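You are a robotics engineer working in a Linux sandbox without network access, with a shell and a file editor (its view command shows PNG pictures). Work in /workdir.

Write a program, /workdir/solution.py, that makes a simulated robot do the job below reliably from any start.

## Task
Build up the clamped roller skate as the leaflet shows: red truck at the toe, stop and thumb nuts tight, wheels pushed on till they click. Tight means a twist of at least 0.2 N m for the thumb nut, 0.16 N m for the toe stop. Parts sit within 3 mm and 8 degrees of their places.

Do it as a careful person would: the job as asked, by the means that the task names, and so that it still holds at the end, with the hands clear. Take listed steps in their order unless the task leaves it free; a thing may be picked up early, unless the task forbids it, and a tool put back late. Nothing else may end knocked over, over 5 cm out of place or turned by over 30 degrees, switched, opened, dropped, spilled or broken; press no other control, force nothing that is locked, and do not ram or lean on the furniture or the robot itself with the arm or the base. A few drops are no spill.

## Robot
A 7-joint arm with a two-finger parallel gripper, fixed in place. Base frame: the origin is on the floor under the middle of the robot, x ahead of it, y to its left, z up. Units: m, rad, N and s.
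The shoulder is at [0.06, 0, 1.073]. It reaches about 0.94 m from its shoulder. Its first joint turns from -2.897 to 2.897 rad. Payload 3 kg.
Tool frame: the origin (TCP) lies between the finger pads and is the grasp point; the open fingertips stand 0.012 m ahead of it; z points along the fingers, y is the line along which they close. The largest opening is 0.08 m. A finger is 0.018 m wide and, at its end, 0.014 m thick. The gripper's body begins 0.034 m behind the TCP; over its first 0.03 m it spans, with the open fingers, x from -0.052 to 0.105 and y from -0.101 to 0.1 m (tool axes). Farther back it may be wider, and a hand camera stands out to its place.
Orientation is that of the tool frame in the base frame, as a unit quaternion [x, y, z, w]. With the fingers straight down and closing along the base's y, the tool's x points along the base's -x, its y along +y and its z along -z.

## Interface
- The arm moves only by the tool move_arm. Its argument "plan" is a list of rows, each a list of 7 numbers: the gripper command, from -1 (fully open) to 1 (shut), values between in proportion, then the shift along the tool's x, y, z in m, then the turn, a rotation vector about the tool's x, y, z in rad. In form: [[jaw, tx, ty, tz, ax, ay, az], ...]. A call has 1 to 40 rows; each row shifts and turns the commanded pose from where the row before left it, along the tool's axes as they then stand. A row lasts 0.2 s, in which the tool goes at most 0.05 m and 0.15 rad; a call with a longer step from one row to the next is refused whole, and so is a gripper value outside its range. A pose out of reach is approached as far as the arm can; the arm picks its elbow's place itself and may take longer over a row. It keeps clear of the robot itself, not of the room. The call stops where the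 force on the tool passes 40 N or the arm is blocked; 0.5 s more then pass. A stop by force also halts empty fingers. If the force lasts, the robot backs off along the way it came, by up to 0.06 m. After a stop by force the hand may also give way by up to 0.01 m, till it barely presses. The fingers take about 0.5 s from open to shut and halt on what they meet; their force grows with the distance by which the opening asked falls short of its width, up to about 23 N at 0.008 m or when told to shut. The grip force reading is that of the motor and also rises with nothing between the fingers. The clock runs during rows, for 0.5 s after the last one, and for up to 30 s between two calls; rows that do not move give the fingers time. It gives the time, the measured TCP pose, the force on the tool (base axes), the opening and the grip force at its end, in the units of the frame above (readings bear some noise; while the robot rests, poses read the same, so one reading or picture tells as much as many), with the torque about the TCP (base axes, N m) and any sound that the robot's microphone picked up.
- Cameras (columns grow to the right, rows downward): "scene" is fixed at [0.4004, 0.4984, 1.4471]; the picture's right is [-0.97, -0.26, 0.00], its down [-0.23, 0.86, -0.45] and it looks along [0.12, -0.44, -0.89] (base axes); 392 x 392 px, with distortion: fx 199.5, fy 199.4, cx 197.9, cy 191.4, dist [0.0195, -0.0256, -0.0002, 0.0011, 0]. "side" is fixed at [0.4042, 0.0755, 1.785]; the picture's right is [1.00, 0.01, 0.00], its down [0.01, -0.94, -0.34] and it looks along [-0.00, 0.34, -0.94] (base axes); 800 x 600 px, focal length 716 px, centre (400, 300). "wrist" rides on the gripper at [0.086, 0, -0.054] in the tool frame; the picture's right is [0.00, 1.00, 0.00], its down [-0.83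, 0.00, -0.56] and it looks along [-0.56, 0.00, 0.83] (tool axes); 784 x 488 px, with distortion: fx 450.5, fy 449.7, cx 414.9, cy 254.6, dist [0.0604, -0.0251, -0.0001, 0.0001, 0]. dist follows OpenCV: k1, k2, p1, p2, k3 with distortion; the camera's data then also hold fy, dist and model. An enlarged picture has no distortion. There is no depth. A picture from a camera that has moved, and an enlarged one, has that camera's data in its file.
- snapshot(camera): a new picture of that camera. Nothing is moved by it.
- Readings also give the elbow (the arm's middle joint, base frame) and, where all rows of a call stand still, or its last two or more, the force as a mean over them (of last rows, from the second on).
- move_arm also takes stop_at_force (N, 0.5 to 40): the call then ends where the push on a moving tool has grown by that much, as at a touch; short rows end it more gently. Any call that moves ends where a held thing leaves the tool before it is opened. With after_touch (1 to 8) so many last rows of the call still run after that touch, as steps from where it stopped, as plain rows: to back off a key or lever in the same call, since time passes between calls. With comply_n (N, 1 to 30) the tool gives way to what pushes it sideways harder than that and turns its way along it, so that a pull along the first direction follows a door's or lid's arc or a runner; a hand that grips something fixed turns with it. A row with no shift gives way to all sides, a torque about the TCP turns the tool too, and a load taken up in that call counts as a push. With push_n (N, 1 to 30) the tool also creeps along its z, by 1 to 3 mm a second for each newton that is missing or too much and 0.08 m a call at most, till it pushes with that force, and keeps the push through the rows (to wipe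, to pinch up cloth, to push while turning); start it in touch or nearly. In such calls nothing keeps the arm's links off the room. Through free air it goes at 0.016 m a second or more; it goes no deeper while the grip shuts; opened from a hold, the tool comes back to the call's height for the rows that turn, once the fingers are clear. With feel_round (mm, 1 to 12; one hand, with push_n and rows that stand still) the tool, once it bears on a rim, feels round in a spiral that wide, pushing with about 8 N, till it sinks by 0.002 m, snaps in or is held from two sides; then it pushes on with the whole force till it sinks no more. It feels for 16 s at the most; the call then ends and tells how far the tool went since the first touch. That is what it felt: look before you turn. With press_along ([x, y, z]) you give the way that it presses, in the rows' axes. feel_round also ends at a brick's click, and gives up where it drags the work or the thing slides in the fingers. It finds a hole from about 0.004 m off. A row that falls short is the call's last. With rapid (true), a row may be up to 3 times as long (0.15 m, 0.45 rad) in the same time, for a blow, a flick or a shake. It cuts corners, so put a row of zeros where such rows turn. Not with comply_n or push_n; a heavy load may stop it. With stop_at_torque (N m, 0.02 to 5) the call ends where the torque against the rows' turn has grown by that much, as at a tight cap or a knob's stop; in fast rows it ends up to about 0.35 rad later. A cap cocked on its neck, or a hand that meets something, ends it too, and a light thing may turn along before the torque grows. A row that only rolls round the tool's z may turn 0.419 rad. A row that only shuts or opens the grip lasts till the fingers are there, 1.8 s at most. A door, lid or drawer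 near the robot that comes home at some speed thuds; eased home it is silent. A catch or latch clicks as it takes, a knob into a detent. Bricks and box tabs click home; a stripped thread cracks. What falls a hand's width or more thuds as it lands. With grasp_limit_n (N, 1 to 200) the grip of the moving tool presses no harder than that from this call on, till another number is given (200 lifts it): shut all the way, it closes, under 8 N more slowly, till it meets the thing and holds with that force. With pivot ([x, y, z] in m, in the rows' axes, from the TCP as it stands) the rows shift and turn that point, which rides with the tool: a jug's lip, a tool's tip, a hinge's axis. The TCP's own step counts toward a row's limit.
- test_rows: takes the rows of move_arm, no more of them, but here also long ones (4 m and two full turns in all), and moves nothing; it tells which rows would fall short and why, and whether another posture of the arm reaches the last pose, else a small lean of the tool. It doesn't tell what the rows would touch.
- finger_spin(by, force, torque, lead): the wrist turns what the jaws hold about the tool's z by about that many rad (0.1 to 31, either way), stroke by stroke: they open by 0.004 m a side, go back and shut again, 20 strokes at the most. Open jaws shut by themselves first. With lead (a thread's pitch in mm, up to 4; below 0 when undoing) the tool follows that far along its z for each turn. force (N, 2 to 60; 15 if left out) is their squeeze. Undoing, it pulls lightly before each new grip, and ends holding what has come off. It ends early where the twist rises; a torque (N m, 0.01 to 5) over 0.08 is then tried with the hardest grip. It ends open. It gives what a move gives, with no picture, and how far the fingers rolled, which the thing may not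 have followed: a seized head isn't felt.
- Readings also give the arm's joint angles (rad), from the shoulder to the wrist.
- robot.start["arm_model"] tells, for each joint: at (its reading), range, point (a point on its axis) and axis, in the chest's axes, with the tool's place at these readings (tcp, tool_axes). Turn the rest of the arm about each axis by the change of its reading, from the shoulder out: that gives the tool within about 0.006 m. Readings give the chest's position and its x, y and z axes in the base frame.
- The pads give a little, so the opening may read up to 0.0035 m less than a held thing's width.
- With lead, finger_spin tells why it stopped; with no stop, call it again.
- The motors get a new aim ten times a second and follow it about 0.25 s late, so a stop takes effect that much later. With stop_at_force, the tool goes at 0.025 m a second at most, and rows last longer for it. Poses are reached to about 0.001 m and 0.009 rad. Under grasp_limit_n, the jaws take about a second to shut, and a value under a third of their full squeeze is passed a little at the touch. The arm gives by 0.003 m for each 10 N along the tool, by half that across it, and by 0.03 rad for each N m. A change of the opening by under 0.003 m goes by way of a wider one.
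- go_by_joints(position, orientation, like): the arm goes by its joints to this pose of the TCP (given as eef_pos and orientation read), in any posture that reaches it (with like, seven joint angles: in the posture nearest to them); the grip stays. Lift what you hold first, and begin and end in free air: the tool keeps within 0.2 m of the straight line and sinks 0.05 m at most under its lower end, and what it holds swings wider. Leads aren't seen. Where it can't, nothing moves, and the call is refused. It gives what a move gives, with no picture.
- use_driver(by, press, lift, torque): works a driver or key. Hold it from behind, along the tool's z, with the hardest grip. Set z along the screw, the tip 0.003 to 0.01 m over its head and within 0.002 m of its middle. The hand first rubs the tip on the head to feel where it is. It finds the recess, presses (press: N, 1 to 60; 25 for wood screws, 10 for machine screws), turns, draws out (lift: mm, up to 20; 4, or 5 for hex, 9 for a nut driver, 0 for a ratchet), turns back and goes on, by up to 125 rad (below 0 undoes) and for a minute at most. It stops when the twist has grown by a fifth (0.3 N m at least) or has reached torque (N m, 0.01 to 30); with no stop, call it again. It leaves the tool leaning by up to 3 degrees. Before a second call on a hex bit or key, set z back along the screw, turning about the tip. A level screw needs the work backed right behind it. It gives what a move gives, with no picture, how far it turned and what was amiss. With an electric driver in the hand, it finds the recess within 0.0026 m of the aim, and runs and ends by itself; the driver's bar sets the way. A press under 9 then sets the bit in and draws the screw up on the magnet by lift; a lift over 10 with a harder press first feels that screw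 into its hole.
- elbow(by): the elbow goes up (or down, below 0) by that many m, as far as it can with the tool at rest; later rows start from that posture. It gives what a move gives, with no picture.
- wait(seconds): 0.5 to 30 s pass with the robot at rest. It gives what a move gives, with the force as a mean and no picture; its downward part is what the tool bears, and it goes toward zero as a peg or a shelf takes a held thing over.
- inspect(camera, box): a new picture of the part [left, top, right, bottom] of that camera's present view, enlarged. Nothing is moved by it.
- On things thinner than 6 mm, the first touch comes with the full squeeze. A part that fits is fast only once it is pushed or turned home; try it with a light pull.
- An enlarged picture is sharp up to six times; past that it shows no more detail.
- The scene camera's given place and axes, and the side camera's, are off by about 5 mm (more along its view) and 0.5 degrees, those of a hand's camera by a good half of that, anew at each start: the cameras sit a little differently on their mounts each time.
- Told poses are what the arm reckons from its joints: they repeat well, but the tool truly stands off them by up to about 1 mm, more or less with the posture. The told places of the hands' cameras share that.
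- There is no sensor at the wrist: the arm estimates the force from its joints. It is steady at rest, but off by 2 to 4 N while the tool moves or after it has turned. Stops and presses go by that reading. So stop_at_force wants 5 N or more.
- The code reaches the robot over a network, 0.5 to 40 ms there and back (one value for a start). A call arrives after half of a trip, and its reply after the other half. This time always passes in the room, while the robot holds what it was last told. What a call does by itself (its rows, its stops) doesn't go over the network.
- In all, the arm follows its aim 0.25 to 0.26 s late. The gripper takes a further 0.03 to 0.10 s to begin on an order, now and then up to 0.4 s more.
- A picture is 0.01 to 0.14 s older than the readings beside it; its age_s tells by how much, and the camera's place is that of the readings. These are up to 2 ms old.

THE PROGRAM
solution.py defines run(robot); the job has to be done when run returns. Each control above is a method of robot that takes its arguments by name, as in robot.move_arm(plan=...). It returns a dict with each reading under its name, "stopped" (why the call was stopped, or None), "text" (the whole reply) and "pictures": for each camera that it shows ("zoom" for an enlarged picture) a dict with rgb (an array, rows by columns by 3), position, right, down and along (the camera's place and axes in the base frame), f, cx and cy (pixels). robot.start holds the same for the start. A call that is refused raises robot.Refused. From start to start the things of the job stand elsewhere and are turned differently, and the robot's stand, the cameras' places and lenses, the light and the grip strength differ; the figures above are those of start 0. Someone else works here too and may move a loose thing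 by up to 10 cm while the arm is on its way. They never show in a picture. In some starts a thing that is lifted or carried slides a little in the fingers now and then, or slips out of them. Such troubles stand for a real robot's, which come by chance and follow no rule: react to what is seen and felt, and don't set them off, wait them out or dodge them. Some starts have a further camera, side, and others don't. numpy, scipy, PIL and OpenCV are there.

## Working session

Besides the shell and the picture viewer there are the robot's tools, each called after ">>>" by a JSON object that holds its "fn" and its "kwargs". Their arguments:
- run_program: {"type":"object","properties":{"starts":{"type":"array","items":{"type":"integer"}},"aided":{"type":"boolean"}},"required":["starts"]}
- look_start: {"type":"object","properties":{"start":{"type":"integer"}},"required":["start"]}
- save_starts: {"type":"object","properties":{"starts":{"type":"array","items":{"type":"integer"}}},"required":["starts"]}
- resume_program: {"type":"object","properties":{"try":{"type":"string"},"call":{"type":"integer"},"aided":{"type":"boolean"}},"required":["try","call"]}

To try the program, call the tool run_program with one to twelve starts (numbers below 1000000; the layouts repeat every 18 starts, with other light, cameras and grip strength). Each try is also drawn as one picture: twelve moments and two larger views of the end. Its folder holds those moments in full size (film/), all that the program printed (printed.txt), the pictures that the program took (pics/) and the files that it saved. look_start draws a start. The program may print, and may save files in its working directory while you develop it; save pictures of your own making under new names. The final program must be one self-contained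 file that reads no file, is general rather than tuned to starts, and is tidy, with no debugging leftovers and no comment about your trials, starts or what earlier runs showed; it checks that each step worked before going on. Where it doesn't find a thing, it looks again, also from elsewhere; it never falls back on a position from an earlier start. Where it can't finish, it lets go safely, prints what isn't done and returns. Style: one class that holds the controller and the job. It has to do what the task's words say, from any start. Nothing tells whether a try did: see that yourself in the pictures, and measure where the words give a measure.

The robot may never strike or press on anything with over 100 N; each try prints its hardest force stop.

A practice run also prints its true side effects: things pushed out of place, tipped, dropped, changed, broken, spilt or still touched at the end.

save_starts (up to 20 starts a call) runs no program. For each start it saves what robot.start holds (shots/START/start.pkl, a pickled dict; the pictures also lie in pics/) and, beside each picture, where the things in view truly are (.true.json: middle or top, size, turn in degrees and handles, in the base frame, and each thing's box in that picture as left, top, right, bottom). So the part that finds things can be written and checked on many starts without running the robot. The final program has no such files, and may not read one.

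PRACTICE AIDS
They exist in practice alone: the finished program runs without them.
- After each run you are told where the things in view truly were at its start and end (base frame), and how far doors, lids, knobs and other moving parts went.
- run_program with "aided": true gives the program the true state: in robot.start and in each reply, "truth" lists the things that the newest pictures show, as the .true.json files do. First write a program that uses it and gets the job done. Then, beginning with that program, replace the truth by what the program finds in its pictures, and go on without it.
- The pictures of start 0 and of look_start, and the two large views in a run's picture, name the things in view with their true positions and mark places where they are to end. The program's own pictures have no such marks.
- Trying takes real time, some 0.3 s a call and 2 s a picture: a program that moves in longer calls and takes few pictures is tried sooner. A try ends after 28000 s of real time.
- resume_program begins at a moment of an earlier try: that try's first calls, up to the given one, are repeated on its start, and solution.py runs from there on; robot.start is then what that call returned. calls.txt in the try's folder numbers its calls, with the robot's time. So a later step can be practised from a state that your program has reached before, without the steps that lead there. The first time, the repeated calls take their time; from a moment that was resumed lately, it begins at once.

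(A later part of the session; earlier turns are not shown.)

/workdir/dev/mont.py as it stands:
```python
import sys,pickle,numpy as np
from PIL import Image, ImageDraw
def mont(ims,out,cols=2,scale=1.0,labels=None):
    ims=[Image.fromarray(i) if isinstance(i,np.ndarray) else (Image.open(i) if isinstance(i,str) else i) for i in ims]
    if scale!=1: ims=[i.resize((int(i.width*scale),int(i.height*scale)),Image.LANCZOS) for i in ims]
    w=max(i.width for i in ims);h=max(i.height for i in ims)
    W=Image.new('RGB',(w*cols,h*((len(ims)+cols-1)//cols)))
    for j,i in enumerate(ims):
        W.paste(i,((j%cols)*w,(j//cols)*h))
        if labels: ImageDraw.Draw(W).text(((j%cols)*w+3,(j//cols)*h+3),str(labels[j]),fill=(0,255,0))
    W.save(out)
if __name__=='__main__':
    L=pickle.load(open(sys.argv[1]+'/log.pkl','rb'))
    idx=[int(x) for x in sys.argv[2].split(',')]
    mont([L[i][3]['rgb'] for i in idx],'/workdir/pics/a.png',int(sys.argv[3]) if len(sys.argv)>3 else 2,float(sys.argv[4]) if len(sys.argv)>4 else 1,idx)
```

```bash
cd /workdir; cat src/4_arm.py src/5_plan.py
```

```text
# ---------------------------------------------------------------------------------------- the arm

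def make_arm(start):
    """The arm's model, with the wrist's place in the tool's frame and its greatest distance from the shoulder."""
    model = start['arm_model']
    chest = frame(start['chest position'], start['chest axes'][2], start['chest axes'][0])
    tool, points = frame(model['tcp'], model['tool_axes'][2], model['tool_axes'][0]), np.array(model['point'])
    return Record(chest=chest, tool=tool, points=points, axes=np.array(model['axis']), at=np.array(model['at']),
                  limits=np.array(model['range']), shoulder=apply(chest, points[0]), wrist=apply(inv(tool), points[4]),
                  span=length(points[[0, 4]] - points[3]).sum())


def forward(arm, q):
    """The tool's pose, its Jacobian and the joints' places at the joint angles q."""
    T, axes, places = arm.chest, [], []
    for axis, point, change in zip(arm.axes, arm.points, q - arm.at):
        axes.append(T[:3, :3] @ axis)
        places.append(apply(T, point))
        link = turned(axis * change)
        link[:3, 3] = point - link[:3, :3] @ point
        T = T @ link
    T, axes, places = T @ arm.tool, np.array(axes), np.array(places)
    return T, np.vstack([cross(axes, T[:3, 3] - places).T, axes.T]), places


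def wrist_pose(arm, T):
    """About where the wrist is when the tool is at T and the elbow is high."""
    x, y, _ = (arm.shoulder + 0.3 * Z - T[:3, 3]) @ T[:3, :3]
    return T @ pose(Z * arm.wrist[2], Z * math.atan2(y, x)) @ pose(X * math.hypot(*arm.wrist[:2]))


def stretch_cost(arm, T):
    """What it costs to reach out as far as T."""
    return max(0, 1.25 - (arm.span - length(wrist_pose(arm, T)[:3, 3] - arm.shoulder)) / (16 * MM)) ** 6


def posture_for(arm, T, seed=None):
    """Joint angles with the elbow high and off the limits that put the tool at T, or None."""
    low, high = arm.limits.T + [[0.06], [-0.06]]
    high[1], low[3] = 1.45, 0.62
    q = seed
    if seed is None:
        toward = T[:3, 3] - 0.2 * T[:3, 2] - arm.shoulder
        swing, middle = np.arctan2(toward[1], toward[0]), arm.limits[6].mean()
        roll = swing - np.arctan2(T[0, 1] + T[1, 0], T[0, 0] - T[1, 1]) + np.pi
        q = np.array([swing, 0.3, 0, 1.9, 0, 1, (roll - middle + np.pi) % (2 * np.pi) - np.pi + middle])
    q, free = np.clip(q, low, high), np.array([1, 1, 0.05, 1, 1, 1, 1])
    for _ in range(30):
        now, J, _ = forward(arm, q)
        miss = np.r_[T[:3, 3] - now[:3, 3], rotvec_of(T @ inv(now))]
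        if abs(miss).max() < 1e-3:
            return q if abs(q[2]) < 1.1 else None
        weight = free
        for _ in range(2):
            step = weight * (J.T @ np.linalg.solve((J * weight) @ J.T + 1e-4 * np.eye(6), miss))
            weight = free * ~(((q <= low) & (step < 0)) | ((q >= high) & (step > 0)))
        q = np.clip(q + step / max(1, abs(step).max() / 0.4), low, high)
    return None



# -------------------------------------------------------------------------------- grips and routes

# How far the pieces of the wrist, the hand and its two fingers must keep from things, and had better keep.
NEEDED = np.array([1.5] * 8 + [0, 0.7] * 2) * MM
WANTED = np.array([10] * 8 + [4, 6] * 2) * MM
TRAVEL = 140 * MM


def make_solid(corners):
    """Convex pieces, given by their corners, in the form that clearances takes."""
    planes = [np.unique(ConvexHull(points).equations.round(5), axis=0) for points in corners]
    return Record(planes=np.float32(np.vstack(planes)), faces=np.cumsum([0] + [len(p) for p in planes[:-1]]),
                  corners=np.vstack(corners), pieces=np.cumsum([0] + [len(c) for c in corners[:-1]]))


@lru_cache(None)
def hand_solid(narrow, wide):
    """The room that the hand takes while its fingers go between two openings, in whole mm."""
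    finger = [np.vstack([piece.corners + Y * gap / 2 * MM for gap in (narrow, wide)]) for piece in FINGER.pieces]
    return make_solid([piece.corners for piece in HAND.pieces] + finger + [corners * [1, -1, 1] for corners in finger])


def hand_between(narrow, wide):
    return hand_solid(round(narrow / MM), round(wide / MM))


def make_room(things, floor=-1.0, travel=0.0, places=()):
    """The skins of the things from the lowest point up, with the heights of the bench and of travel.
    Away from the places where the hand works, they are thinned out."""
    points = np.vstack([apply(T, shape.skin) for shape, T in things]).astype(np.float32)
    keep = np.random.default_rng(0).random(len(points)) < (0.2 if len(places) else 1)
    for place in places:
        keep |= length(points - np.float32(place)) < 0.14
    points = points[keep & (points[:, 2] > floor + MM)]
    return Record(points=points[np.argsort(points[:, 2])].T.copy(), floor=floor, travel=travel)


def clearances(room, T, solid):
    """How far each piece of the solid, standing at T, is from the room's things, up to 10 mm."""
    low = np.minimum.reduceat(solid.corners @ T[2, :3] + T[2, 3], solid.pieces)
    points = room.points[:, np.searchsorted(room.points[2], np.float32(low.min() - 10 * MM)):]
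    points = np.float32(T[:3, :3].T) @ (points - np.float32(T[:3, 3:]))
    near = (points > np.float32(solid.corners.min(0)[:, None] - 0.01)) & (points < np.float32(solid.corners.max(0)[:, None] + 0.01))
    outside = solid.planes[:, :3] @ points[:, near[0] & near[1] & near[2]] + solid.planes[:, 3:]
    gaps = [part.max(0).min(initial=10 * MM) for part in np.split(outside, solid.faces[1:])]
    return np.minimum(gaps, low - room.floor)


def arm_gaps(arm, room, T, hand, wrist=make_solid(WRIST)):
    """The clearances of the wrist and of the hand with the tool at T."""
    return np.r_[clearances(room, wrist_pose(arm, T), wrist), clearances(room, T, hand)]


def crowding(gaps):
    """What it costs to have the hand that near to things."""
    return (1 - gaps.clip(0) / WANTED).clip(0) ** 3 @ (WANTED / (4 * MM)) + ((NEEDED - gaps).clip(0) / MM).max()


def between(A, B, step):
    n = int(length(B[:3, 3] - A[:3, 3]) / step) + 1
    return [pose((B[:3, 3] - A[:3, 3]) * k / n) @ A for k in range(1, n + 1)]


def raised(room, T, shape=None, held=None):
    """The pose T, lifted till the hand and the held shape are at the height of travel."""
    low = apply(T, hand_between(0, 0.08).corners)[:, 2].min()
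    if shape is not None:
        low = min(low, apply(T @ held, shape.corners)[:, 2].min())
    return pose(Z * max(0, room.travel - low)) @ T


def reachable(arm, room, route):
    """Whether the arm reaches all poses of the route in one posture, with its forearm clear."""
    q = None
    for T in route[::-1]:
        q = posture_for(arm, T, q)
        if q is None:
            return False
        elbow, wrist = forward(arm, q)[2][3:5]
        centre = wrist + (elbow - wrist) / 4
        if (length(room.points[:, np.searchsorted(room.points[2], centre[2] - 0.07):].T - centre) < 0.07).any():
            return False
    return True


def cheapest(options, *stages, bound=np.inf):
    """About the cheapest of the options that passes all stages, or None. An option is a record with
    its least cost. A stage is a function that works out more of the option and gives its new cost,
    paired with how many options it may be spent on."""
    heap = sorted((option.cost, k, 0, option) for k, option in enumerate(options) if option.cost < bound)
    left = [count for _, count in stages]
    while heap:
        _, k, stage, option = heapq.heappop(heap)
        if stage == len(stages):
            return option
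        if all(left[stage:]):
            left[stage] -= 1
            option.cost = stages[stage][0](option)
            if option.cost < bound:
                heapq.heappush(heap, (0.8 * option.cost - 0.15 * (stage + 1), k, stage + 1, option))
    return None


def lean_cost(lean):
    return (lean / (45 * DEG)) ** 2


def awkwardness(arm, T, before):
    """What it costs to lean the hand as in T, to reach that far, and to turn there from the pose before."""
    return lean_cost(math.acos(min(1, max(-1, -T[2, 2])))) + 0.08 * (1 - T[:3, 0] @ before[:3, 0]) + stretch_cost(arm, T)


PAD = pose(Z * 3.25 * MM)
BESIDE_RING, BESIDE_HANGER = (make_room([(make_shape(pieces + PIVOT), np.eye(4))])
                              for pieces in (HANGER, RING + [lathe([(7, 0), (7, 35)], n=12), block((21.8, 32.2), (-15, 15), (0, 14))]))


def grip_across(kind, spin, pitch, lift, side):
    """A grip across a part's axis (degrees and mm). held is the part's pose in the tool's frame."""
    held = PAD @ turned(Y * (pitch + 180) * DEG) @ pose([side * MM, 0, -kind.band.mean() - lift * MM], Z * spin * DEG)
    line = held[:3, 3] - PAD[:3, 3] + np.linspace(*kind.band, 49)[:, None] * held[:3, 2]
    size, margin = kind.band[1] - kind.band[0], 8.75 * MM - np.maximum(abs(line[:, 0]), abs(line[:, 2]))
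    share = ramp(margin, 0, MM).mean() * size / min(size, 14 * MM)
    cost = 2 * max(0, 1 - share) ** 2 + 40 * max(0, 0.33 - share) + (abs(lift) + 5 * abs(side)) / 50
    return Record(held=held, width=kind.width, beside=BESIDE_RING if kind.shape is TRUCK else None,
                  cost=cost + min(abs(pitch), 30) / 100 + 2.5 * (kind.shape is TRUCK))


def grip_on_hanger(kind, end, pitch, depth, along, roll):
    """A grip on a truck's hanger (degrees and mm)."""
    held = (pose(Z * depth * MM, Y * pitch * DEG) @ turned(X * (roll + 180) * DEG) @ turned(Z * end * DEG)
            @ pose(np.array([-27, -along, -18]) * MM))
    width = np.interp(abs(along) - 8, (0, 20, 40, 40.1), (16.3, 15.6, 12.3, 8)) * MM
    cost = abs(along) / 15 - 1 + abs(pitch) / 40 + ((depth - 4) / 4) ** 4 + max(0, abs(pitch) - 25, abs(along) - 54)
    return Record(held=held, width=width, beside=BESIDE_HANGER, cost=cost - 0.1 * np.sign(apply(held, kind.shape.centre)[0]))


def first_grips(kind):
    """Grips to start a search from: a function, its arguments, and the steps in which they may change."""
    truck = kind.shape is TRUCK
    grips = [(grip_across, values, (0 if truck else 8, 8, 2, 2))
             for values in product(range(0, 360, 180 if truck else 15), range(-180, 180, 15), (0, 6), [0])]
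    if truck:
        grips += [(grip_on_hanger, values, (0, 8, 1, 4, 6))
                  for values in product((90, -90), (-20, 0, 20), [5], (-28, -18, 18, 28), range(-180, 180, 12))]
    return grips


def least_lean(shape, T, grip):
    """The least cost of the hand's lean when it has that grip on a part at T."""
    if shape is TRUCK:
        return lean_cost(angle(-T[2, :3], grip.held[2, :3]))
    return lean_cost(angle(T[:3, 2], Z) - angle(grip.held[:3, 2], -Z))


def way_up(gaps_at, T, top):
    """The corners of a roomy way from T up to the height top, or None. gaps_at gives a pose's clearances."""
    least, cell = np.minimum(gaps_at(T) - 0.5 * MM, 3 * MM), 4 * MM
    heap, seen = [(0, 0, [(0, 0, 0)])], set()
    while heap and len(seen) < 500:
        _, spent, cells = heapq.heappop(heap)
        x, y, z = cells[-1]
        if (x, y, z) in seen:
            continue
        seen.add((x, y, z))
        gaps = gaps_at(pose((x * cell, y * cell, z * cell)) @ T)
        if (gaps < least).any():
            continue
        if T[2, 3] + z * cell > top:
            bends = np.r_[True, np.diff(cells, 2, axis=0).any(1), True]
            return [pose(corner * cell) @ T for corner in np.array(cells)[bends]]
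        spent += (1 - gaps / (7 * MM)).clip(0).max() ** 2
        for i, j, k in [(0, 0, 2)] * int(gaps.min() > 6 * MM) + list(product((-1, 0, 1), repeat=3)):
            cost = spent + 0.1 * math.hypot(i, j, k) + 2 * (z < 2 and (i, j) != (0, 0))
            heapq.heappush(heap, (cost - 0.6 * (z + k), cost, cells + [(x + i, y + j, z + k)]))
    return None


def plan_move(arm, room, part, seat, before, shunned, bound):
    """A grip on the part with the routes that pick it up and set it on the seat, or None. The fingers
    pass the part with some play, and in closing they may slide it along the bench to their middle."""
    shape = part.kind.shape
    load, itself = make_solid([piece.corners for piece in shape.pieces]), make_room([(shape, part.T)])

    def sketch(make, values, steps):
        grip, (play, slide) = make(part.kind, *values[:-2]), values[-2:]
        T, lean = part.T @ inv(grip.held) @ pose(Y * slide * MM), least_lean(shape, seat.poses[0], grip)
        gap = grip.width + 2 * (play + abs(slide)) * MM
        cost = (grip.cost + awkwardness(arm, T, before) + lean + abs(slide) * (0.1 + abs(T[2, 1]))
                + 3 * (1 - min(play, 7) / 7) ** 2 + 9 * max(0, 2 - play, play - 8, gap / MM - 80)
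                + sum(2 * max(0, 1 - np.linalg.norm((T - other) * [1, 1, 1, 30])) for other in shunned))
        return Record(make=make, values=values, steps=steps, grip=grip, T=T, lean=lean, cost=cost, gap=gap, part=part, seat=seat)

    def gauge(move):
        hand = hand_between(move.grip.width, move.gap)
        move.gaps, move.top = arm_gaps(arm, room, move.T, hand), raised(room, move.T, shape, move.grip.held)
        if move.grip.beside:
            move.gaps[2:] = np.minimum(move.gaps[2:], clearances(move.grip.beside, inv(move.grip.held), hand) + MM)
        move.cost += stretch_cost(arm, move.top)
        move.total = move.cost + crowding(move.gaps) + 2 * ((NEEDED - move.gaps).clip(0) / MM).max()
        return move.cost + 0.4 * crowding(move.gaps)

    def in_reach(move):
        poses = [move.T, move.top] + [seat.poses[0] @ inv(move.grip.held)] * (len(seat.poses) == 1)
        return move.cost if all(posture_for(arm, T) is not None for T in poses) else np.inf

    def improve(move):
        best, dice = move, np.random.default_rng(0)
        for k in range(40 if move.total < 1.5 else 200):
            change = dice.normal(0, 1, len(move.steps)) * (dice.random(len(move.steps)) < 0.4) * 0.99 ** k
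            other = sketch(move.make, best.values + change * move.steps, move.steps)
            if other.cost < best.total and change.any() and gauge(other) and other.total < best.total:
                best = other
        vars(move).update(vars(best))
        return best.total if (best.gaps > NEEDED - 0.2 * MM).all() else np.inf

    def find_put(move):
        move.put = plan_set(arm, room, shape, move.grip, seat, move.T, bound - move.cost + move.lean)
        return move.cost + move.put.cost - move.lean if move.put else np.inf

    def find_route(move):
        def gaps_at(T):
            return np.r_[arm_gaps(arm, room, T, hand_between(move.grip.width, move.gap)),
                         clearances(itself, T, hand_between(move.gap, move.gap)).min() + 3 * MM,
                         clearances(room, T @ move.grip.held, load).min() + 2 * MM]
        way = way_up(gaps_at, pose(part.lead) @ move.T, move.top[2, 3])
        if not way or not reachable(arm, room, [way[-1], move.T]):
            return np.inf
        move.route = [move.T] * int(part.lead.any()) + way
        return move.cost

    options = [sketch(make, np.array([*values, 7.0, 0]), np.array([*steps, 2, 7 * (shape is not TRUCK)]))
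               for make, values, steps in first_grips(part.kind)]
    return cheapest([move for move in options if move.T[2, 2] < -0.45], (gauge, 800), (in_reach, 200), (improve, 30),
                    (find_put, 30), (find_route, 10), bound=bound)


def plan_set(arm, room, shape, grip, seat, before, bound=np.inf):
    """The route by which the hand brings the held part from the height of travel to the seat."""
    hand, load = hand_between(grip.width, grip.width + 9 * MM), make_solid([piece.corners for piece in shape.pieces])

    def find_drop(put):
        if seat.host is None and clearances(room, pose(Z * 10 * MM) @ put.goal, load).min() < 9 * MM:
            return np.inf
        while put.drop <= seat.drop:
            gaps = arm_gaps(arm, room, pose(seat.off * put.drop) @ put.T, hand)
            if (gaps > NEEDED + MM).all():
                return put.cost + crowding(gaps) / 5 + 30 * put.drop
            put.drop += (NEEDED + 2 * MM - gaps).max()
        return np.inf

    def find_route(put):
        start, end = (pose(seat.off * way) @ put.T for way in (seat.entry + 7 * MM, put.drop))
        put.route = [raised(room, start, shape, grip.held), start, end]
        way = between(end, start, 10 * MM) + between(start, put.route[0], 15 * MM)
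        free = reachable(arm, room, put.route) and all((arm_gaps(arm, room, T, hand) > NEEDED + MM).all() for T in way)
        return put.cost if free else np.inf

    poses = [T for T in np.array(seat.poses) @ inv(grip.held) if T[2, 2] < 0.05]
    return cheapest([Record(cost=awkwardness(arm, T, before), T=T, goal=T @ grip.held, drop=0.0) for T in poses],
                    (find_drop, 200), (find_route, 24), bound=bound)


def spins(T, count=24):
    return [T @ turned(Z * 2 * np.pi * k / count) for k in range(count)]


def make_seat(T, entry, host, drop=0.0, free=True):
    """A place for a part at T on the host, which it enters along -z over the length entry. It may
    fall the last drop of that way, and is free to be turned round its axis."""
    return Record(poses=spins(T) if free else [T], off=T[:3, 2], entry=entry, drop=drop, host=host)


def resting_seats(part, places):
    """Seats on which a part can lie at one of the level places, those that leave it upright first."""
    shape, seats = part.kind.shape, []
    if shape is TRUCK:
        attitudes = [[turned(Y * roll * DEG)] for roll in (-25, 35, -90, 90)]
    else:
        attitudes = [[np.eye(4)]] * (shape is not STOP) + [spins(turned(Y * 90 * DEG), 8)]
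    for alike in attitudes:
        lying = [pose(-apply(A, shape.centre) * [1, 1, 0] - Z * apply(A, shape.corners)[:, 2].min()) @ A for A in alike]
        poses = [T @ A for place in places for T in spins(pose(place + Z * MM), 12) for A in lying]
        seats.append(Record(poses=poses, off=Z, entry=10 * MM, drop=6 * MM, host=None))
    return seats


def aimed(mount, point, yaw, slant, far):
    """The tool pose in which the camera sees the point from that far, with the hand slanted."""
    T = hand_down((0, 0, 0), yaw) @ turned(-Y * slant)
    return pose(point - apply(T @ mount, unit([0, -0.12, 1]) * far)) @ T


def plan_view(arm, room, mount, screens, points, before, earlier):
    """A tool pose at the height of travel that shows the points from another side than the earlier eyes."""
    centre, options = points.mean(0), []
    for yaw, slant in product(np.arange(0, 360, 20) * DEG, np.array([-20, 0, 12, 24]) * DEG):
        T = aimed(mount, centre, yaw, slant, 0.17)
        ray = (T @ mount)[:3, 3] - centre
        T = pose(ray / ray[2] * (raised(room, T) - T)[2, 3]) @ T
        alike = sum(max(0, 1 - angle(ray, eye - centre) / (55 * DEG)) ** 2 for eye in earlier)
        options.append(Record(cost=2 * awkwardness(arm, T, before) + 10 * alike + 0.5 * (slant < 0), T=T, eye=(T @ mount)[:3, 3]))
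    return cheapest(
        options, (lambda view: view.cost + 12 * np.any([hides(*s, points, view.eye) for s in screens], 0).mean(), 100),
        (lambda view: np.inf if posture_for(arm, view.T) is None else view.cost, 100))
```

```bash
cd /workdir; sed -n 1,290p src/6_job.py
```

```text
# ---------------------------------------------------------------------------------------- the job

# Where the hand stands over the skate to look the bench over (m, and its yaw in degrees).
OUTLOOKS = [(-0.15, 0, 0.2, 0), (-0.16, -0.15, 0.18, 0), (-0.16, 0.15, 0.18, 0), (0, -0.13, 0.15, 90),
            (0.04, 0.09, 0.2, 90), (0, 0.13, 0.15, -90), (0.04, -0.09, 0.2, -90)]
TRIES = 8
CUBE = np.array(list(product((-1, 1), repeat=3)))


def leaflet_steps():
    """The steps in their order. A part ends at T on its host, the skate or an earlier step's part. It goes
    on over the length entry, of which the last drop may be a fall and the last thread is screwed."""
    def step(name, kind, T, entry, host=None, drop=0, thread=0, torque=0):
        return Record(name=name, kind=KINDS[kind], T=T, entry=entry * MM, host=host, drop=drop * MM,
                      thread=thread * MM, torque=torque, part=None)

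    steps = [step('toe stop', 'toe stop', pose(np.array([BOSS, 0, BOSS_TOP - 12]) * MM), 12, thread=9, torque=0.25)]
    for kinds, height, how in ((['washer'] * 2, 10.3, dict(drop=35)), (['blue cushion'] * 2, 14.3, dict(drop=30)),
                               (['red truck', 'silver truck'], 26.3, {}), (['yellow cushion'] * 2, 33.3, dict(drop=12)),
                               (['washer'] * 2, 45.3, dict(drop=5)), (['thumb nut'] * 2, 49.3, dict(thread=8.5, torque=0.3))):
        for kind, end, turn in zip(kinds, ('toe', 'heel'), (0, np.pi)):
            T = turned(Z * turn) @ pose(np.array([KINGPIN, 0, height]) * MM)
            steps.append(step(f'{kind} at the {end}', kind, T, PIN_TOP - height, **how))
    for truck, side in product([truck for truck in steps if truck.kind.shape is TRUCK], (1, -1)):
        T = frame(np.array([27, 40 * side, 18]) * MM, Y * side)
        steps.append(step(f'wheel on the {truck.kind.name}', 'wheel', T, 21, truck))
    return steps


def of_kind(parts, kind):
    return [part for part in parts if part.kind is kind]


class SkateBuilder:
    """The controller and the job. Whatever goes wrong raises RuntimeError, and the step is tried again."""

    def __init__(self, robot):
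        start = robot.start
        self.robot, self.arm, self.jaw, self.correction = robot, make_arm(start), -1.0, np.eye(4)
        self.note(start)
        self.lens = make_view(start['pictures']['wrist'], self.correction, self.tool, self.gap)
        self.mount = inv(self.tool) @ self.lens.told
        self.steps, self.dice = leaflet_steps(), np.random.default_rng(0)
        self.skate = self.floor = self.boards = self.gains = self.held = None
        self.tall, self.flat, self.loose, self.first_views, self.failed_grips, self.way_back = [], [], [], [], [], []

    # ------------------------------------------------------------------------------ the controller

    def note(self, reply):
        """Keeps the readings of a reply, and tells whether its call ran to the end."""
        self.reply, self.gap = reply, reply['finger_gap']
        self.tool = self.aim = pose(reply['eef_pos'], Rotation.from_quat(reply['orientation']).as_rotvec())
        return not reply['stopped']

    def move(self, *route, step=20 * MM, **options):
        """Moves the tool in straight legs through the poses, and tells whether nothing stopped it.
        Where the last move left the arm pressing on something, the legs begin at that move's aim."""
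        rows, pressing = [], length(self.aim[:3, 3] - self.tool[:3, 3]) > 2 * MM
        for A, B in zip([self.aim if pressing else self.tool, *route], route):
            shift, turn = B[:3, 3] - A[:3, 3], rotvec_of(inv(A) @ B)
            n = int(max(length(shift) / step, length(turn) / 0.08)) + 1
            rows += [np.r_[self.jaw, shift / n @ (A @ turned(turn * k / n))[:3, :3], turn / n].tolist() for k in range(n)]
        if not all(self.note(self.robot.move_arm(plan=rows[k:k + 40], **options)) for k in range(0, len(rows), 40)):
            return False
        self.aim = route[-1]
        return True

    def follow(self, *route, **options):
        if not self.move(*route, **options):
            raise RuntimeError(self.reply['stopped'])

    def settle(self, T):
        """Works the tool to T as exactly as the arm allows."""
        for _ in range(3):
            if length(T[:3, 3] - self.tool[:3, 3]) > 0.4 * MM or length(rotvec_of(inv(self.tool) @ T)) > 0.012:
                self.follow(T)

    def hop(self, T, then=None):
        """Goes by the joints to T, in a posture that also suits the pose then."""
        q = posture_for(self.arm, T, None if then is None else posture_for(self.arm, then))
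        if q is None:
            return False
        try:
            done = self.note(self.robot.go_by_joints(
                position=T[:3, 3].tolist(), orientation=Rotation.from_matrix(T[:3, :3]).as_quat().tolist(), like=q.tolist()))
        except self.robot.Refused:
            return False
        if not done:
            raise RuntimeError(self.reply['stopped'])
        return True

    def travel(self, T, then=None):
        if not self.hop(T, then):
            raise RuntimeError('the arm cannot get there')

    def open_to(self, gap):
        self.jaw = float(np.clip(1 - gap / 0.04, -1, 1))
        self.note(self.robot.move_arm(plan=[[self.jaw, 0, 0, 0, 0, 0, 0]], grasp_limit_n=200))

    def look(self, points=None):
        """A view of the wrist camera, enlarged round the points if there are any."""
        if points is None:
            picture = self.robot.snapshot(camera='wrist')['pictures']['wrist']
        else:
            self.lens.T = self.tool @ self.mount @ self.correction
            uv = project(self.lens, points)
            low = (uv.min(0) - 8).clip(0, self.lens.size - 40)
            high = np.clip(uv.max(0) + 8, low + 40, self.lens.size)
            picture = self.robot.inspect(camera='wrist', box=[int(v) for v in (*low, *high)])['pictures']['zoom']
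        return make_view(picture, self.correction, self.tool, self.gap)

    # --------------------------------------------------------------------------------- looking round

    def find_skate(self):
        """Finds the skate, and calibrates the camera on it and on the pads."""
        for reach, yaw in product((0.42, 0.55, 0.3), (0.45, -0.4, 1.3, -1.2)):
            if not self.hop(hand_down(heading(yaw) * reach + Z * 1.15, yaw)):
                continue
            view = self.look()
            self.correction = pose(shift_by_pads(view))
            view.T = view.told @ self.correction
            where = pose(heading(yaw) * (reach + 0.2) + Z * PLATE_HEIGHT)
            poses = search_flat([view], OUTLINE, where, 0.33, np.arange(0, 360, 3) * DEG, 3 * MM)
            fits = [guess(T @ pose(Z * z * MM), 5, (0, 0, 3)) for T in poses[:2] for z in (-4, 1, 6)]
            fit = best_fit(SKATE, fits, [view], [6, 4, 3, 2])
            if fit.score > 0.36 and self.measure_skate(fit.T):
                return
        raise RuntimeError('the skate was not found')

    def measure_skate(self, rough):
        views, pads, yaw = [], [], np.arctan2(rough[1, 0], rough[0, 0])
        for turn, slant, far in ((0, 0, 0.3), (90, 0, 0.22), (90, 21, 0.28), (-90, -34, 0.22), (-90, 6, 0.22)):
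            if self.hop(aimed(self.mount, apply(rough, Z * 20 * MM), yaw + turn * DEG, slant * DEG, far)):
                views.append(self.look(apply(rough, SKATE.corners)))
                pads = pads or [self.look(apply(self.tool, lines.reshape(-1, 3))) for lines in np.split(PAD_LINES, 2)]
        if len(views) < 3:
            return False
        T = search_flat(views, OUTLINE, rough, 0.03, np.arange(-8, 9) * DEG, 1.5 * MM)[0]
        T = best_fit(SKATE, [guess(T @ pose(Z * z * MM), 5, (0, 0, 3)) for z in (-6, -2, 2)], views, [4, 3, 2]).T
        self.skate, self.correction = calibrate(views + pads, T, self.correction)
        self.floor = self.skate[2, 3] + TABLE * MM
        return best_fit(SKATE, [guess(self.skate, 0, 0)], views, [1.5]).score > 0.3

    def fitted(self):
        return [step.part for step in self.steps if step.part]

    def screens(self, but=None):
        """What may hide a part from the camera."""
        return self.tall + [(part.kind.shape, part.T) for part in self.fitted() + self.loose if part is not but]

    def room(self, but=None, places=(), later=()):
        return make_room([*self.flat, *self.screens(but), *later], self.floor, self.skate[2, 3] + TRAVEL, places)

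    def look_round(self, outlooks):
        return [self.look() for x, y, z, yaw in outlooks if self.hop(self.skate @ hand_down((x, y, z), yaw * DEG))]

    def survey(self):
        """Looks over the whole bench and finds the parts that are not fitted yet. If some are missing, it
        looks again from elsewhere, and also seeks them on the skate and its base, where the view has changed."""
        self.open_to(0.08)
        views = self.look_round(OUTLOOKS)
        if len(views) < 3:
            raise RuntimeError('the bench cannot be looked over')
        if not self.boards:
            self.first_views, self.gains = views, white_balance(views)
            *self.boards, leaflet = (fit.T for fit in find_furniture(views, self.skate))
            self.tall = [(BOOT, self.skate), (SKATE, self.skate), (LEAFLET, leaflet)]
            self.flat = [(BASE, self.skate), (STOP_HOLDER, self.boards[1])] + [(BOARD, board) for board in self.boards]
        before, self.loose = self.loose, []
        off_base = [1 - silhouette(view, [(BASE, self.skate)]) for view in views]
        for kind in KINDS.values():
            known = [part.T for part in of_kind(before, kind)] or homes_of(kind.shape, self.boards)
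            self.seek(kind, views, self.floor, off_base if kind.colour in ('black', 'metal') else [1] * len(views), known)
        if any(map(self.lacks, KINDS.values())):
            changes = list(map(change_of, views, self.first_views))
            views = views + self.look_round(OUTLOOKS + self.dice.uniform(-1, 1, (len(OUTLOOKS), 4)) * (0.08, 0.15, 0, 50))
            for kind in KINDS.values():
                self.seek(kind, views, self.floor, changes)
                self.seek(kind, views, self.skate[2, 3] - 2 * MM, changes)
                self.seek(kind, views, self.floor, [1] * len(views))

    def lacks(self, kind):
        return sum(part.score > kind.sure for part in of_kind(self.fitted() + self.loose, kind)) < kind.count

    def seek(self, kind, views, level, hints, known=()):
        """Seeks the missing parts of a kind at that level, where the views' hints allow."""
        if self.lacks(kind):
            found, count = of_kind(self.loose, kind), kind.count - len(of_kind(self.fitted(), kind))
            self.loose = [part for part in self.loose if part.kind is not kind]
            screens, size = self.screens(), min(kind.shape.radius, 32 * MM)
            masks = [mask_of(kind, view, self.gains, screens, level + 5 * MM) for view in views]
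            plane = pose(Z * (level + 0.8 * size - self.skate[2, 3])) @ self.skate
            spots = spots_of(views, [mask * hint for mask, hint in zip(masks, hints)], plane, size)
            self.loose += find_parts(kind, count, views, masks, screens, level, found, known, spots[:count + 4])

    def study(self, part, screens, reach=np.zeros(3)):
        """Two enlarged views, from different sides, of a part and of where it would be if shifted by reach."""
        shape, views = part.kind.shape, []
        points, box = apply(part.T, shape.skin[::len(shape.skin) // 20]), middle_of(part) + CUBE * (shape.radius + 4 * MM)
        room = Record(travel=self.skate[2, 3] + TRAVEL)
        for _ in range(2):
            plan = plan_view(self.arm, room, self.mount, screens, points, self.tool, [view.T[:3, 3] for view in views])
            if plan is None:
                raise RuntimeError(f'no view of the {part.kind.name} was found')
            self.travel(plan.T)
            views.append(self.look(np.vstack([box, middle_of(part) + reach])))
        return views

    def locate(self, part):
        """Measures a loose part closely."""
        screens = self.screens(part)
        views = self.study(part, screens)
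        masks = [mask_of(part.kind, view, self.gains, screens, middle_of(part)[2]) for view in views]
        fit = fit_part(part.kind, middle_of(part), views, masks, screens, self.floor, [part.T])
        self.log('locate', views, part.kind.shape, fit, inv(part.T) @ fit.T)
        if fit.score < 0.28 or fit.colour < 0.4:
            raise RuntimeError(f'the {part.kind.name} is no longer where it was')
        part.T = right_way_round(part.kind, fit.T, views)

    def examine(self, step):
        """Looks for the step's part on its seat, and tells whether it is in its place."""
        goal, screens = self.goal_of(step), self.screens(step.part)
        views = self.study(make_part(step.kind, goal), screens, goal[:3, 2] * step.entry)
        masks = [mask_of(step.kind, view, self.gains, [], 0) for view in views]
        fit = fit_on_seat(step.kind, goal, step.entry, views, masks, screens)
        off = inv(goal) @ fit.T
        self.log('check', views, step.kind.shape, fit, off)
        step.part = make_part(step.kind, fit.T) if fit.score > 0.27 and fit.colour > 0.35 else None
        turn = length(rotvec_of(off)) if step.kind.shape is TRUCK else angle(off[:3, 2], Z)
        return bool(step.part) and length(off[:3, 3] - Z * MM) < 3 * MM and turn < 7 * DEG

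    # ------------------------------------------------------------------------------- moving a part

    def plan(self, part, seats, bound=14, later=()):
        """The first move that takes the part to one of the seats at less than that cost, or None."""
        room = self.room(part, [middle_of(part), seats[0].poses[0][:3, 3], seats[0].poses[-1][:3, 3]], later)
        moves = (plan_move(self.arm, room, part, seat, self.tool, self.failed_grips, bound) for seat in seats)
        return next(filter(None, moves), None)

    def free_seats(self, part):
        """Seats on the boards on which the part can be laid down."""
        places = [apply(board, place) for board in self.boards for place in block([-42], (-40, 0, 40), [0])]
        return resting_seats(part, [place for place in places if length(place - middle_of(part)) > 0.03])

    def best_move(self, part, seat, later=()):
        """The move to the seat, as it will be once the later parts are fitted, or a much easier one to a free place."""
        move = self.plan(part, [seat], later=later)
        if move and move.cost < 3.5:
            return move
        return self.plan(part, self.free_seats(part), move.cost - 1.5 if move else 14) or move

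    def pick(self, move):
        """Grips the part and lifts it to the height of travel."""
        part, route = move.part, move.route
        shape = part.kind.shape
        way = [T for A, B in zip(route, route[1:]) for T in between(A, B, 4 * MM)]
        near = next(T for T in way if T[2, 3] > move.T[2, 3] + shape.radius + 25 * MM)
        low, high = [T for T in route if T[2, 3] < near[2, 3]], [T for T in route if T[2, 3] > near[2, 3]]
        self.travel(route[-1], move.T)
        self.open_to(move.gap)
        self.way_back = high
        self.follow(*high[::-1], near, step=15 * MM)
        view, screens = self.look(middle_of(part) + CUBE * (shape.radius + 4 * MM)), self.screens(part)
        fit = best_fit(shape, [guess(part.T, (2, 2, 0.7), 2, about=shape.centre)], [view], [3, 2, 1.5, 1, 1], screens)
        shift = pose((apply(fit.T, shape.centre) - middle_of(part)) * (fit.seen > 25))
        self.log('pregrasp', view, shape, fit, shift)
        if fit.seen > 25 and fit.score < 0.25 or length(shift[:3, 3]) > 5 * MM:
            raise RuntimeError(f'the {part.kind.name} is no longer where it was')
        low = [shift @ T for T in low]
        self.way_back = [*low[1:], near, *high]
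        self.failed_grips.append(move.T)
        if self.move(*low[::-1], step=4 * MM, stop_at_force=12):
            self.settle(low[0])
        elif length((self.tool - low[0])[:3, 3]) > 4 * MM:
            self.log('short', length((self.tool - low[0])[:3, 3]))
            raise RuntimeError(f'the way to the {part.kind.name} is blocked')
        self.open_to(0)
        if not -5 * MM < self.gap - move.grip.width < 2 * MM:
            self.log('missed', self.gap)
            self.open_to(move.gap)
            raise RuntimeError(f'the grip missed the {part.kind.name}')
        self.held, part.lead = move, np.zeros(3)
        self.loose = [other for other in self.loose if other is not part]
        self.follow(*low[1:], near, step=6 * MM, stop_at_force=20)
        self.follow(*high)
        self.failed_grips.pop()
        self.way_back = []

    def measure_grip(self, move):
```

```bash
cd /workdir; sed -n 291,560p src/6_job.py; cat dev/h.py; cat dev/rep.sh
```

```text
        """Measures the part in the fingers and the thing that it goes on. Gives how far that thing is off."""
        kind, host, T = move.part.kind, move.seat.host, self.tool @ move.grip.held
        view = self.look(np.vstack([apply(T, kind.shape.corners), apply(self.tool @ PAD, CUBE * 12 * MM),
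                                    move.seat.poses[0][:3, 3] + CUBE * 22 * MM * bool(host)]))
        fit = fit_held(kind, move.grip.held, view)
        self.log('inhand', view, kind.shape, fit, inv(T) @ fit.T)
        if fit.score > (0.33 if kind.shape is TRUCK else 0.25):
            move.grip.held = inv(self.tool) @ fit.T
        elif host and kind.shape is TRUCK:
            raise RuntimeError(f'the {kind.name} cannot be made out in the fingers')
        if not host:
            return np.eye(4)
        screens, loose = [(kind.shape, fit.T)] + self.screens(host)[2:], host.kind.shape is TRUCK
        fit = best_fit(host.kind.shape, [guess(host.T, (1, 1, 0.4), 1 if loose else 0.2)], [view], [2, 1.5, 1, 0.7], screens)
        self.log('host', view, host.kind.shape, fit, inv(host.T) @ fit.T)
        return fit.T @ inv(host.T) if fit.score > 0.25 else np.eye(4)

    def put(self, move):
        """Brings the held part to its seat, without letting go."""
        part, put = move.part, move.put
        for _ in range(6):
            if not self.way_back:
                self.travel(put.route[0], put.T)
            self.way_back = put.route[:1]
            self.follow(pose(Z * 8 * MM) @ put.route[1], step=15 * MM)
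            error = self.measure_grip(move)
            T = put.goal @ inv(move.grip.held)
            if length(T[:3, 3] - put.T[:3, 3]) > 2.5 * MM or angle(T[:3, 2], put.T[:3, 2]) > 5 * DEG:
                self.retreat()
                put = plan_set(self.arm, self.room(), part.kind.shape, move.grip, move.seat, self.tool)
                if put is None:
                    raise RuntimeError(f'the {part.kind.name} has slid in the fingers')
            elif self.enter(error @ T, move, put.drop):
                part.T = error @ put.goal
                return
            else:
                self.follow(self.way_back[0], step=5 * MM, stop_at_force=20)
        raise RuntimeError(f'the {part.kind.name} does not go on')

    def enter(self, T, move, drop):
        """Guides the held part over the mouth of its seat and on toward T. Tells whether it went on."""
        seat, shape = move.seat, move.part.kind.shape

        def at(way):
            return pose(seat.off * way) @ T

        def way_left():
            self.check_hold()
            return (self.tool[:3, 3] - T[:3, 3]) @ seat.off

        self.follow(at(seat.entry + 7 * MM), step=10 * MM)
        self.settle(at(seat.entry + 2.5 * MM))
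        self.way_back.insert(0, at(seat.entry + 7 * MM))
        caught = max(drop + 1.5 * MM, seat.entry - 3 * MM)
        self.move(at(max(drop - MM, seat.entry - 7 * MM)), step=1.2 * MM, stop_at_force=10)
        if way_left() > caught and seat.host:
            self.log('blocked', way_left(), seat.entry)
            self.move(self.tool)
            self.note(self.robot.move_arm(plan=[[self.jaw, 0, 0, 0, 0, 0, 0]] * 5, push_n=8, feel_round=4,
                                          press_along=(-seat.off @ self.tool[:3, :3]).tolist()))
            self.log('felt', way_left(), length((at(way_left()) - self.tool)[:3, 3]))
            if way_left() > caught or length((at(way_left()) - self.tool)[:3, 3]) > 5 * MM:
                return False
        if way_left() > drop + MM:
            self.move(pose(seat.off * (drop + 0.3 * MM - way_left())) @ self.tool, step=3 * MM, stop_at_force=12)
        self.log('entered', way_left(), drop)
        if not seat.host or seat.entry < 5 * MM:
            return True
        if shape is WHEEL:
            return self.push_home(seat.off, way_left())
        return way_left() < max(seat.drop, drop) + 2.5 * MM and self.give(self.tool[:3, 1], 6) < 3.3 * MM

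    def check_hold(self):
        if self.gap < self.held.grip.width - 6 * MM or 'left the tool' in (self.reply['stopped'] or ''):
            raise RuntimeError(f'the {self.held.part.kind.name} has slipped out')

    def give(self, way, force):
        """How far the held part gives way, out of 5 mm, to a light push in that direction."""
        self.move(self.tool)
        home = self.tool
        self.move(pose(way * 5 * MM) @ home, step=1.5 * MM, stop_at_force=force)
        self.check_hold()
        gave = (self.tool - home)[:3, 3] @ way
        self.log('gave', gave)
        self.move(home)
        return gave

    def push_home(self, off, left):
        """Pushes the held wheel along its axle till it clicks, and tells whether it then bears a light pull."""
        start = self.tool
        for force in (18, 30):
            self.move(pose(-off * (left + force * 0.7 * MM)) @ start, step=1.5 * MM, stop_at_force=force)
            self.check_hold()
            self.log('push', left + (self.tool - start)[:3, 3] @ off)
            if left + (self.tool - start)[:3, 3] @ off < 3 * MM and self.give(off, 8) < 1.5 * MM:
                return True
        return False

    def release(self):
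        """Stops pressing, opens the fingers a little, and draws the hand back."""
        self.move(self.tool)
        self.open_to(self.gap + 10 * MM)
        self.held = None
        self.retreat()

    def retreat(self):
        """Goes back to the height of travel by the way that the hand came."""
        way = [T for T in self.way_back if T[2, 3] > self.tool[2, 3] - 4 * MM]
        if way:
            self.follow(way[0], step=8 * MM, stop_at_force=20)
        if way[1:]:
            self.follow(*way[1:])
        self.way_back = []

    def park(self, move):
        """Lays the held part down at a free place."""
        self.put(move)
        self.loose.append(move.part)
        self.release()

    def fetch(self, kind, seat):
        """Picks up a part of that kind in a grip that suits the seat, and returns the move.
        A part that cannot go there directly is laid down elsewhere first."""
        for _ in range(4):
            parts = sorted(of_kind(self.loose, kind), key=lambda part: length(middle_of(part) - seat.poses[0][:3, 3]))
            if not parts:
                raise RuntimeError(f'no {kind.name} was found')
            if not parts[0].lead.any():
                self.locate(parts[0])
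            move = self.best_move(parts[0], seat)
            if move is None:
                raise RuntimeError(f'no grip on the {kind.name} was found')
            self.pick(move)
            if move.seat is seat:
                return move
            self.park(move)
        raise RuntimeError(f'the {kind.name} cannot be brought to its place')

    def let_go(self):
        """Lays down what the hand still holds, and leaves the hand open at the height of travel."""
        move = self.held
        try:
            if move and self.gap > move.grip.width - 6 * MM:
                self.retreat()
                for move.seat in self.free_seats(move.part):
                    move.put = plan_set(self.arm, self.room(), move.part.kind.shape, move.grip, move.seat, self.tool)
                    if move.put:
                        return self.park(move)
                self.way_back = move.route[1:]
                self.travel(move.route[-1], move.T)
                self.move(*move.route[::-1], step=4 * MM, stop_at_force=8)
        except RuntimeError as trouble:
            print(f'laying down the {move.part.kind.name}: {trouble}')
        if self.held:
            self.release()
        self.retreat()

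    # ------------------------------------------------------------------------------------- the steps

    def goal_of(self, step):
        return (step.host.part.T if step.host else self.skate) @ step.T

    def seat_of(self, step):
        host = step.host.part if step.host else Record(kind=Record(shape=SKATE), T=self.skate)
        return make_seat(self.goal_of(step) @ pose(Z * step.thread), step.entry - step.thread, host, step.drop,
                         step.kind.shape is not TRUCK)

    def prepare(self):
        """Finds everything, and moves parts away from the skate that would be out of reach once others are fitted."""
        if not self.boards:
            self.find_skate()
        self.survey()
        for part in list(self.loose):
            if abs(apply(inv(self.skate), middle_of(part))[1]) < 0.13 and part.kind.shape is not WHEEL:
                last = max(k for k, step in enumerate(self.steps) if step.kind is part.kind)
                later = [(step.kind.shape, self.goal_of(step)) for step in self.steps[:last]]
                move = self.best_move(part, self.seat_of(self.steps[last]), later)
                if move and not move.seat.host:
                    self.locate(part)
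                    move = self.plan(part, self.free_seats(part))
                    if move:
                        self.pick(move)
                        self.park(move)

    def install(self, step, again):
        """Does a step, or what an earlier try has left undone of it."""
        placed = again and self.examine(step)
        if again:
            self.survey()
        if not placed and not (step.thread and step.part):
            self.bring(step)
        if step.thread:
            self.screw_down(step)
        if not self.examine(step):
            raise RuntimeError(f'the {step.kind.name} is not in its place')

    def bring(self, step):
        """Sets a part on its seat. One that is caught on the way there is taken off and set anew."""
        if step.host:
            self.measure_host(step.host.part)
        seat = self.seat_of(step)
        if step.part:
            part, step.part = step.part, None
            x, y, way = apply(inv(seat.poses[0]), part.T[:3, 3])
            part.lead = seat.off * (step.entry + 4 * MM - way) * (math.hypot(x, y) < 5 * MM)
            self.loose.append(part)
        move = self.fetch(step.kind, seat)
        self.put(move)
        step.part = move.part
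        self.release()

    def measure_host(self, part):
        """Measures how a fitted truck stands now."""
        screens = self.screens(part)
        fit = best_fit(TRUCK, [guess(part.T, 1, 2)], self.study(part, screens), [2.5, 2, 1.5, 1, 1], screens)
        if fit.score > 0.27:
            part.T = fit.T

    def screw_down(self, step):
        """Turns a part that stands on its thread until it is tight."""
        goal = self.goal_of(step)
        left, place = np.clip((step.part.T - goal)[2, 3], 0, step.thread), apply(goal, Z * (step.kind.band[1] + MM))
        toward = place - self.arm.shoulder
        end = hand_down(place, np.arctan2(toward[1], toward[0]) + 45 * DEG)
        self.travel(raised(self.room(), end), end)
        self.way_back = [self.tool]
        self.open_to(step.kind.width + 16 * MM)
        self.follow(pose(Z * (left + 20 * MM)) @ end, step=15 * MM)
        self.follow(pose(Z * left) @ end, step=4 * MM, stop_at_force=14)
        for n in range(5):
            self.settle(frame(place + Z * max(left - 3 * n * MM, 2.5 * MM), -Z, self.tool[:3, 0]))
            turning = self.note(self.robot.finger_spin(by=15, force=15, torque=step.torque, lead=1.25))
            self.way_back = [raised(self.room(), self.tool)]
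            if not turning:
                break
        why = self.reply['stopped'] or 'it keeps turning'
        self.open_to(step.kind.width + 16 * MM)
        self.retreat()
        if 'torque' not in why:
            raise RuntimeError(f'the {step.kind.name} is not tight: {why}')

    def attempt(self, name, action):
        """Tries an action, which is told whether it was tried before, and tells whether it got done."""
        for n in range(TRIES):
            try:
                self.let_go()
                action(n > 0)
                return True
            except (RuntimeError, self.robot.Refused) as trouble:
                print(f'{name}: {trouble}')
                self.log('!!', trouble)
        return False

    def build(self):
        self.attempt('looking round', lambda again: self.prepare())
        left = list(self.steps)
        while left and self.boards and self.attempt(left[0].name, lambda again: self.install(left[0], again)):
            left.pop(0)
        self.attempt('letting go', lambda again: None)
        print('Not done: ' + ', '.join(step.name for step in left) if left else 'The skate is built up.')


def run(robot):
    SkateBuilder(robot).build()
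import os; os.environ['OMP_NUM_THREADS']='1'; os.environ['OPENBLAS_NUM_THREADS']='1'
import sys,pickle,glob,time; sys.path.insert(0,'/workdir/dev')
from mont import mont
for f in sorted(glob.glob('/workdir/src/[1-9]*.py')): exec(compile(open(f).read(),f,'exec'))
cv2.setNumThreads(1); np.set_printoptions(suppress=True,linewidth=200,precision=3)
def draw(v,shape,T,step=0.001,col=(0,255,0),img=None,r=10):
    img=v.rgb.copy() if img is None else img
    sh=Record(**{**vars(shape),'grain':step}); P,_=contour(sh,apply(inv(T),v.T[:3,3]))
    for u in project(v,apply(T,P)):
        if abs(u).max()<5000: cv2.circle(img,(int(u[0]*16),int(u[1]*16)),r,col,-1,cv2.LINE_AA,4)
    return img
RUNS=['runs/010_start0']+[f'runs/011_start{1800+k}' for k in range(1,10)]+[f'runs/012_start{1800+k}' for k in range(10,18)]
def load(k,tags=None):
    d='/workdir/'+(RUNS[k] if isinstance(k,int) else k); L=pickle.load(open(d+'/log.pkl','rb')); S,c,M,things=pickle.load(open(d+'/cal.pkl','rb')); V=[]
    for tag,tool,gap,p,tr in L:
        if tags and (tag if isinstance(tag,str) else 'part') not in tags: continue
        p=dict(p); p['rgb']=cv2.imdecode(p['rgb'],1); v=make_view(p,c,tool,gap); v.tag=tag; V.append(v)
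    return Record(S=S,c=c,M=M,things=things,V=V)
def ortho(V,F,xs,ys,cell):
    g=np.stack(np.meshgrid(np.arange(*xs,cell),np.arange(*ys,cell)[::-1],[0.]),-1)[:,:,0]*MM; P=apply(F,g); out=[]
    for v in V:
        uv=project(v,P); im=sample(v.rgb,uv).astype(np.float32); im[~inside(v,uv)|(uv[...,1]>385)&(abs(uv[...,0]-415)>170)]=np.nan; out.append(im)
    return out
def get_arm(n=0): return make_arm(pickle.load(open(f'/workdir/shots/{n}/start.pkl','rb')))
class U_(pickle.Unpickler):
    def persistent_load(s,k): return KINDS[k[1:]] if k[1:] in KINDS else globals()[k]
def rec(path):
    r=Record(**U_(open(glob.glob('/workdir/runs/'+path+'*.pkl')[0],'rb')).load())
    for v in r.V: v.rgb=cv2.imdecode(v.rgb,1)
    r.kind=next((k for k in KINDS.values() if k.shape is r.shape),None); r.floor=r.S[2,3]+TABLE*MM
    r.scr=[s for s in r.screens if not (s[0] is r.shape and length(apply(s[1],r.shape.centre)-apply(r.T,r.shape.centre))<.015)]
    return r
#!/bin/bash
for d in /workdir/runs/$1_*; do echo "## $(basename $d) $(tail -1 $d/log.txt | cut -c1-60) $(tail -1 $d/printed.txt | cut -c1-50)"; awk '/^==/{h=$2" "$3" "$4" c"$(NF-2)} /^!!|blocked|felt|short|missed|thud|crack|passed its limit|was blocked|low: [a-z]|park/{ if(h!=""){print "=",h; h=""}; print substr($0,1,110)}' $d/log.txt | head -${2:-14}; done
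```

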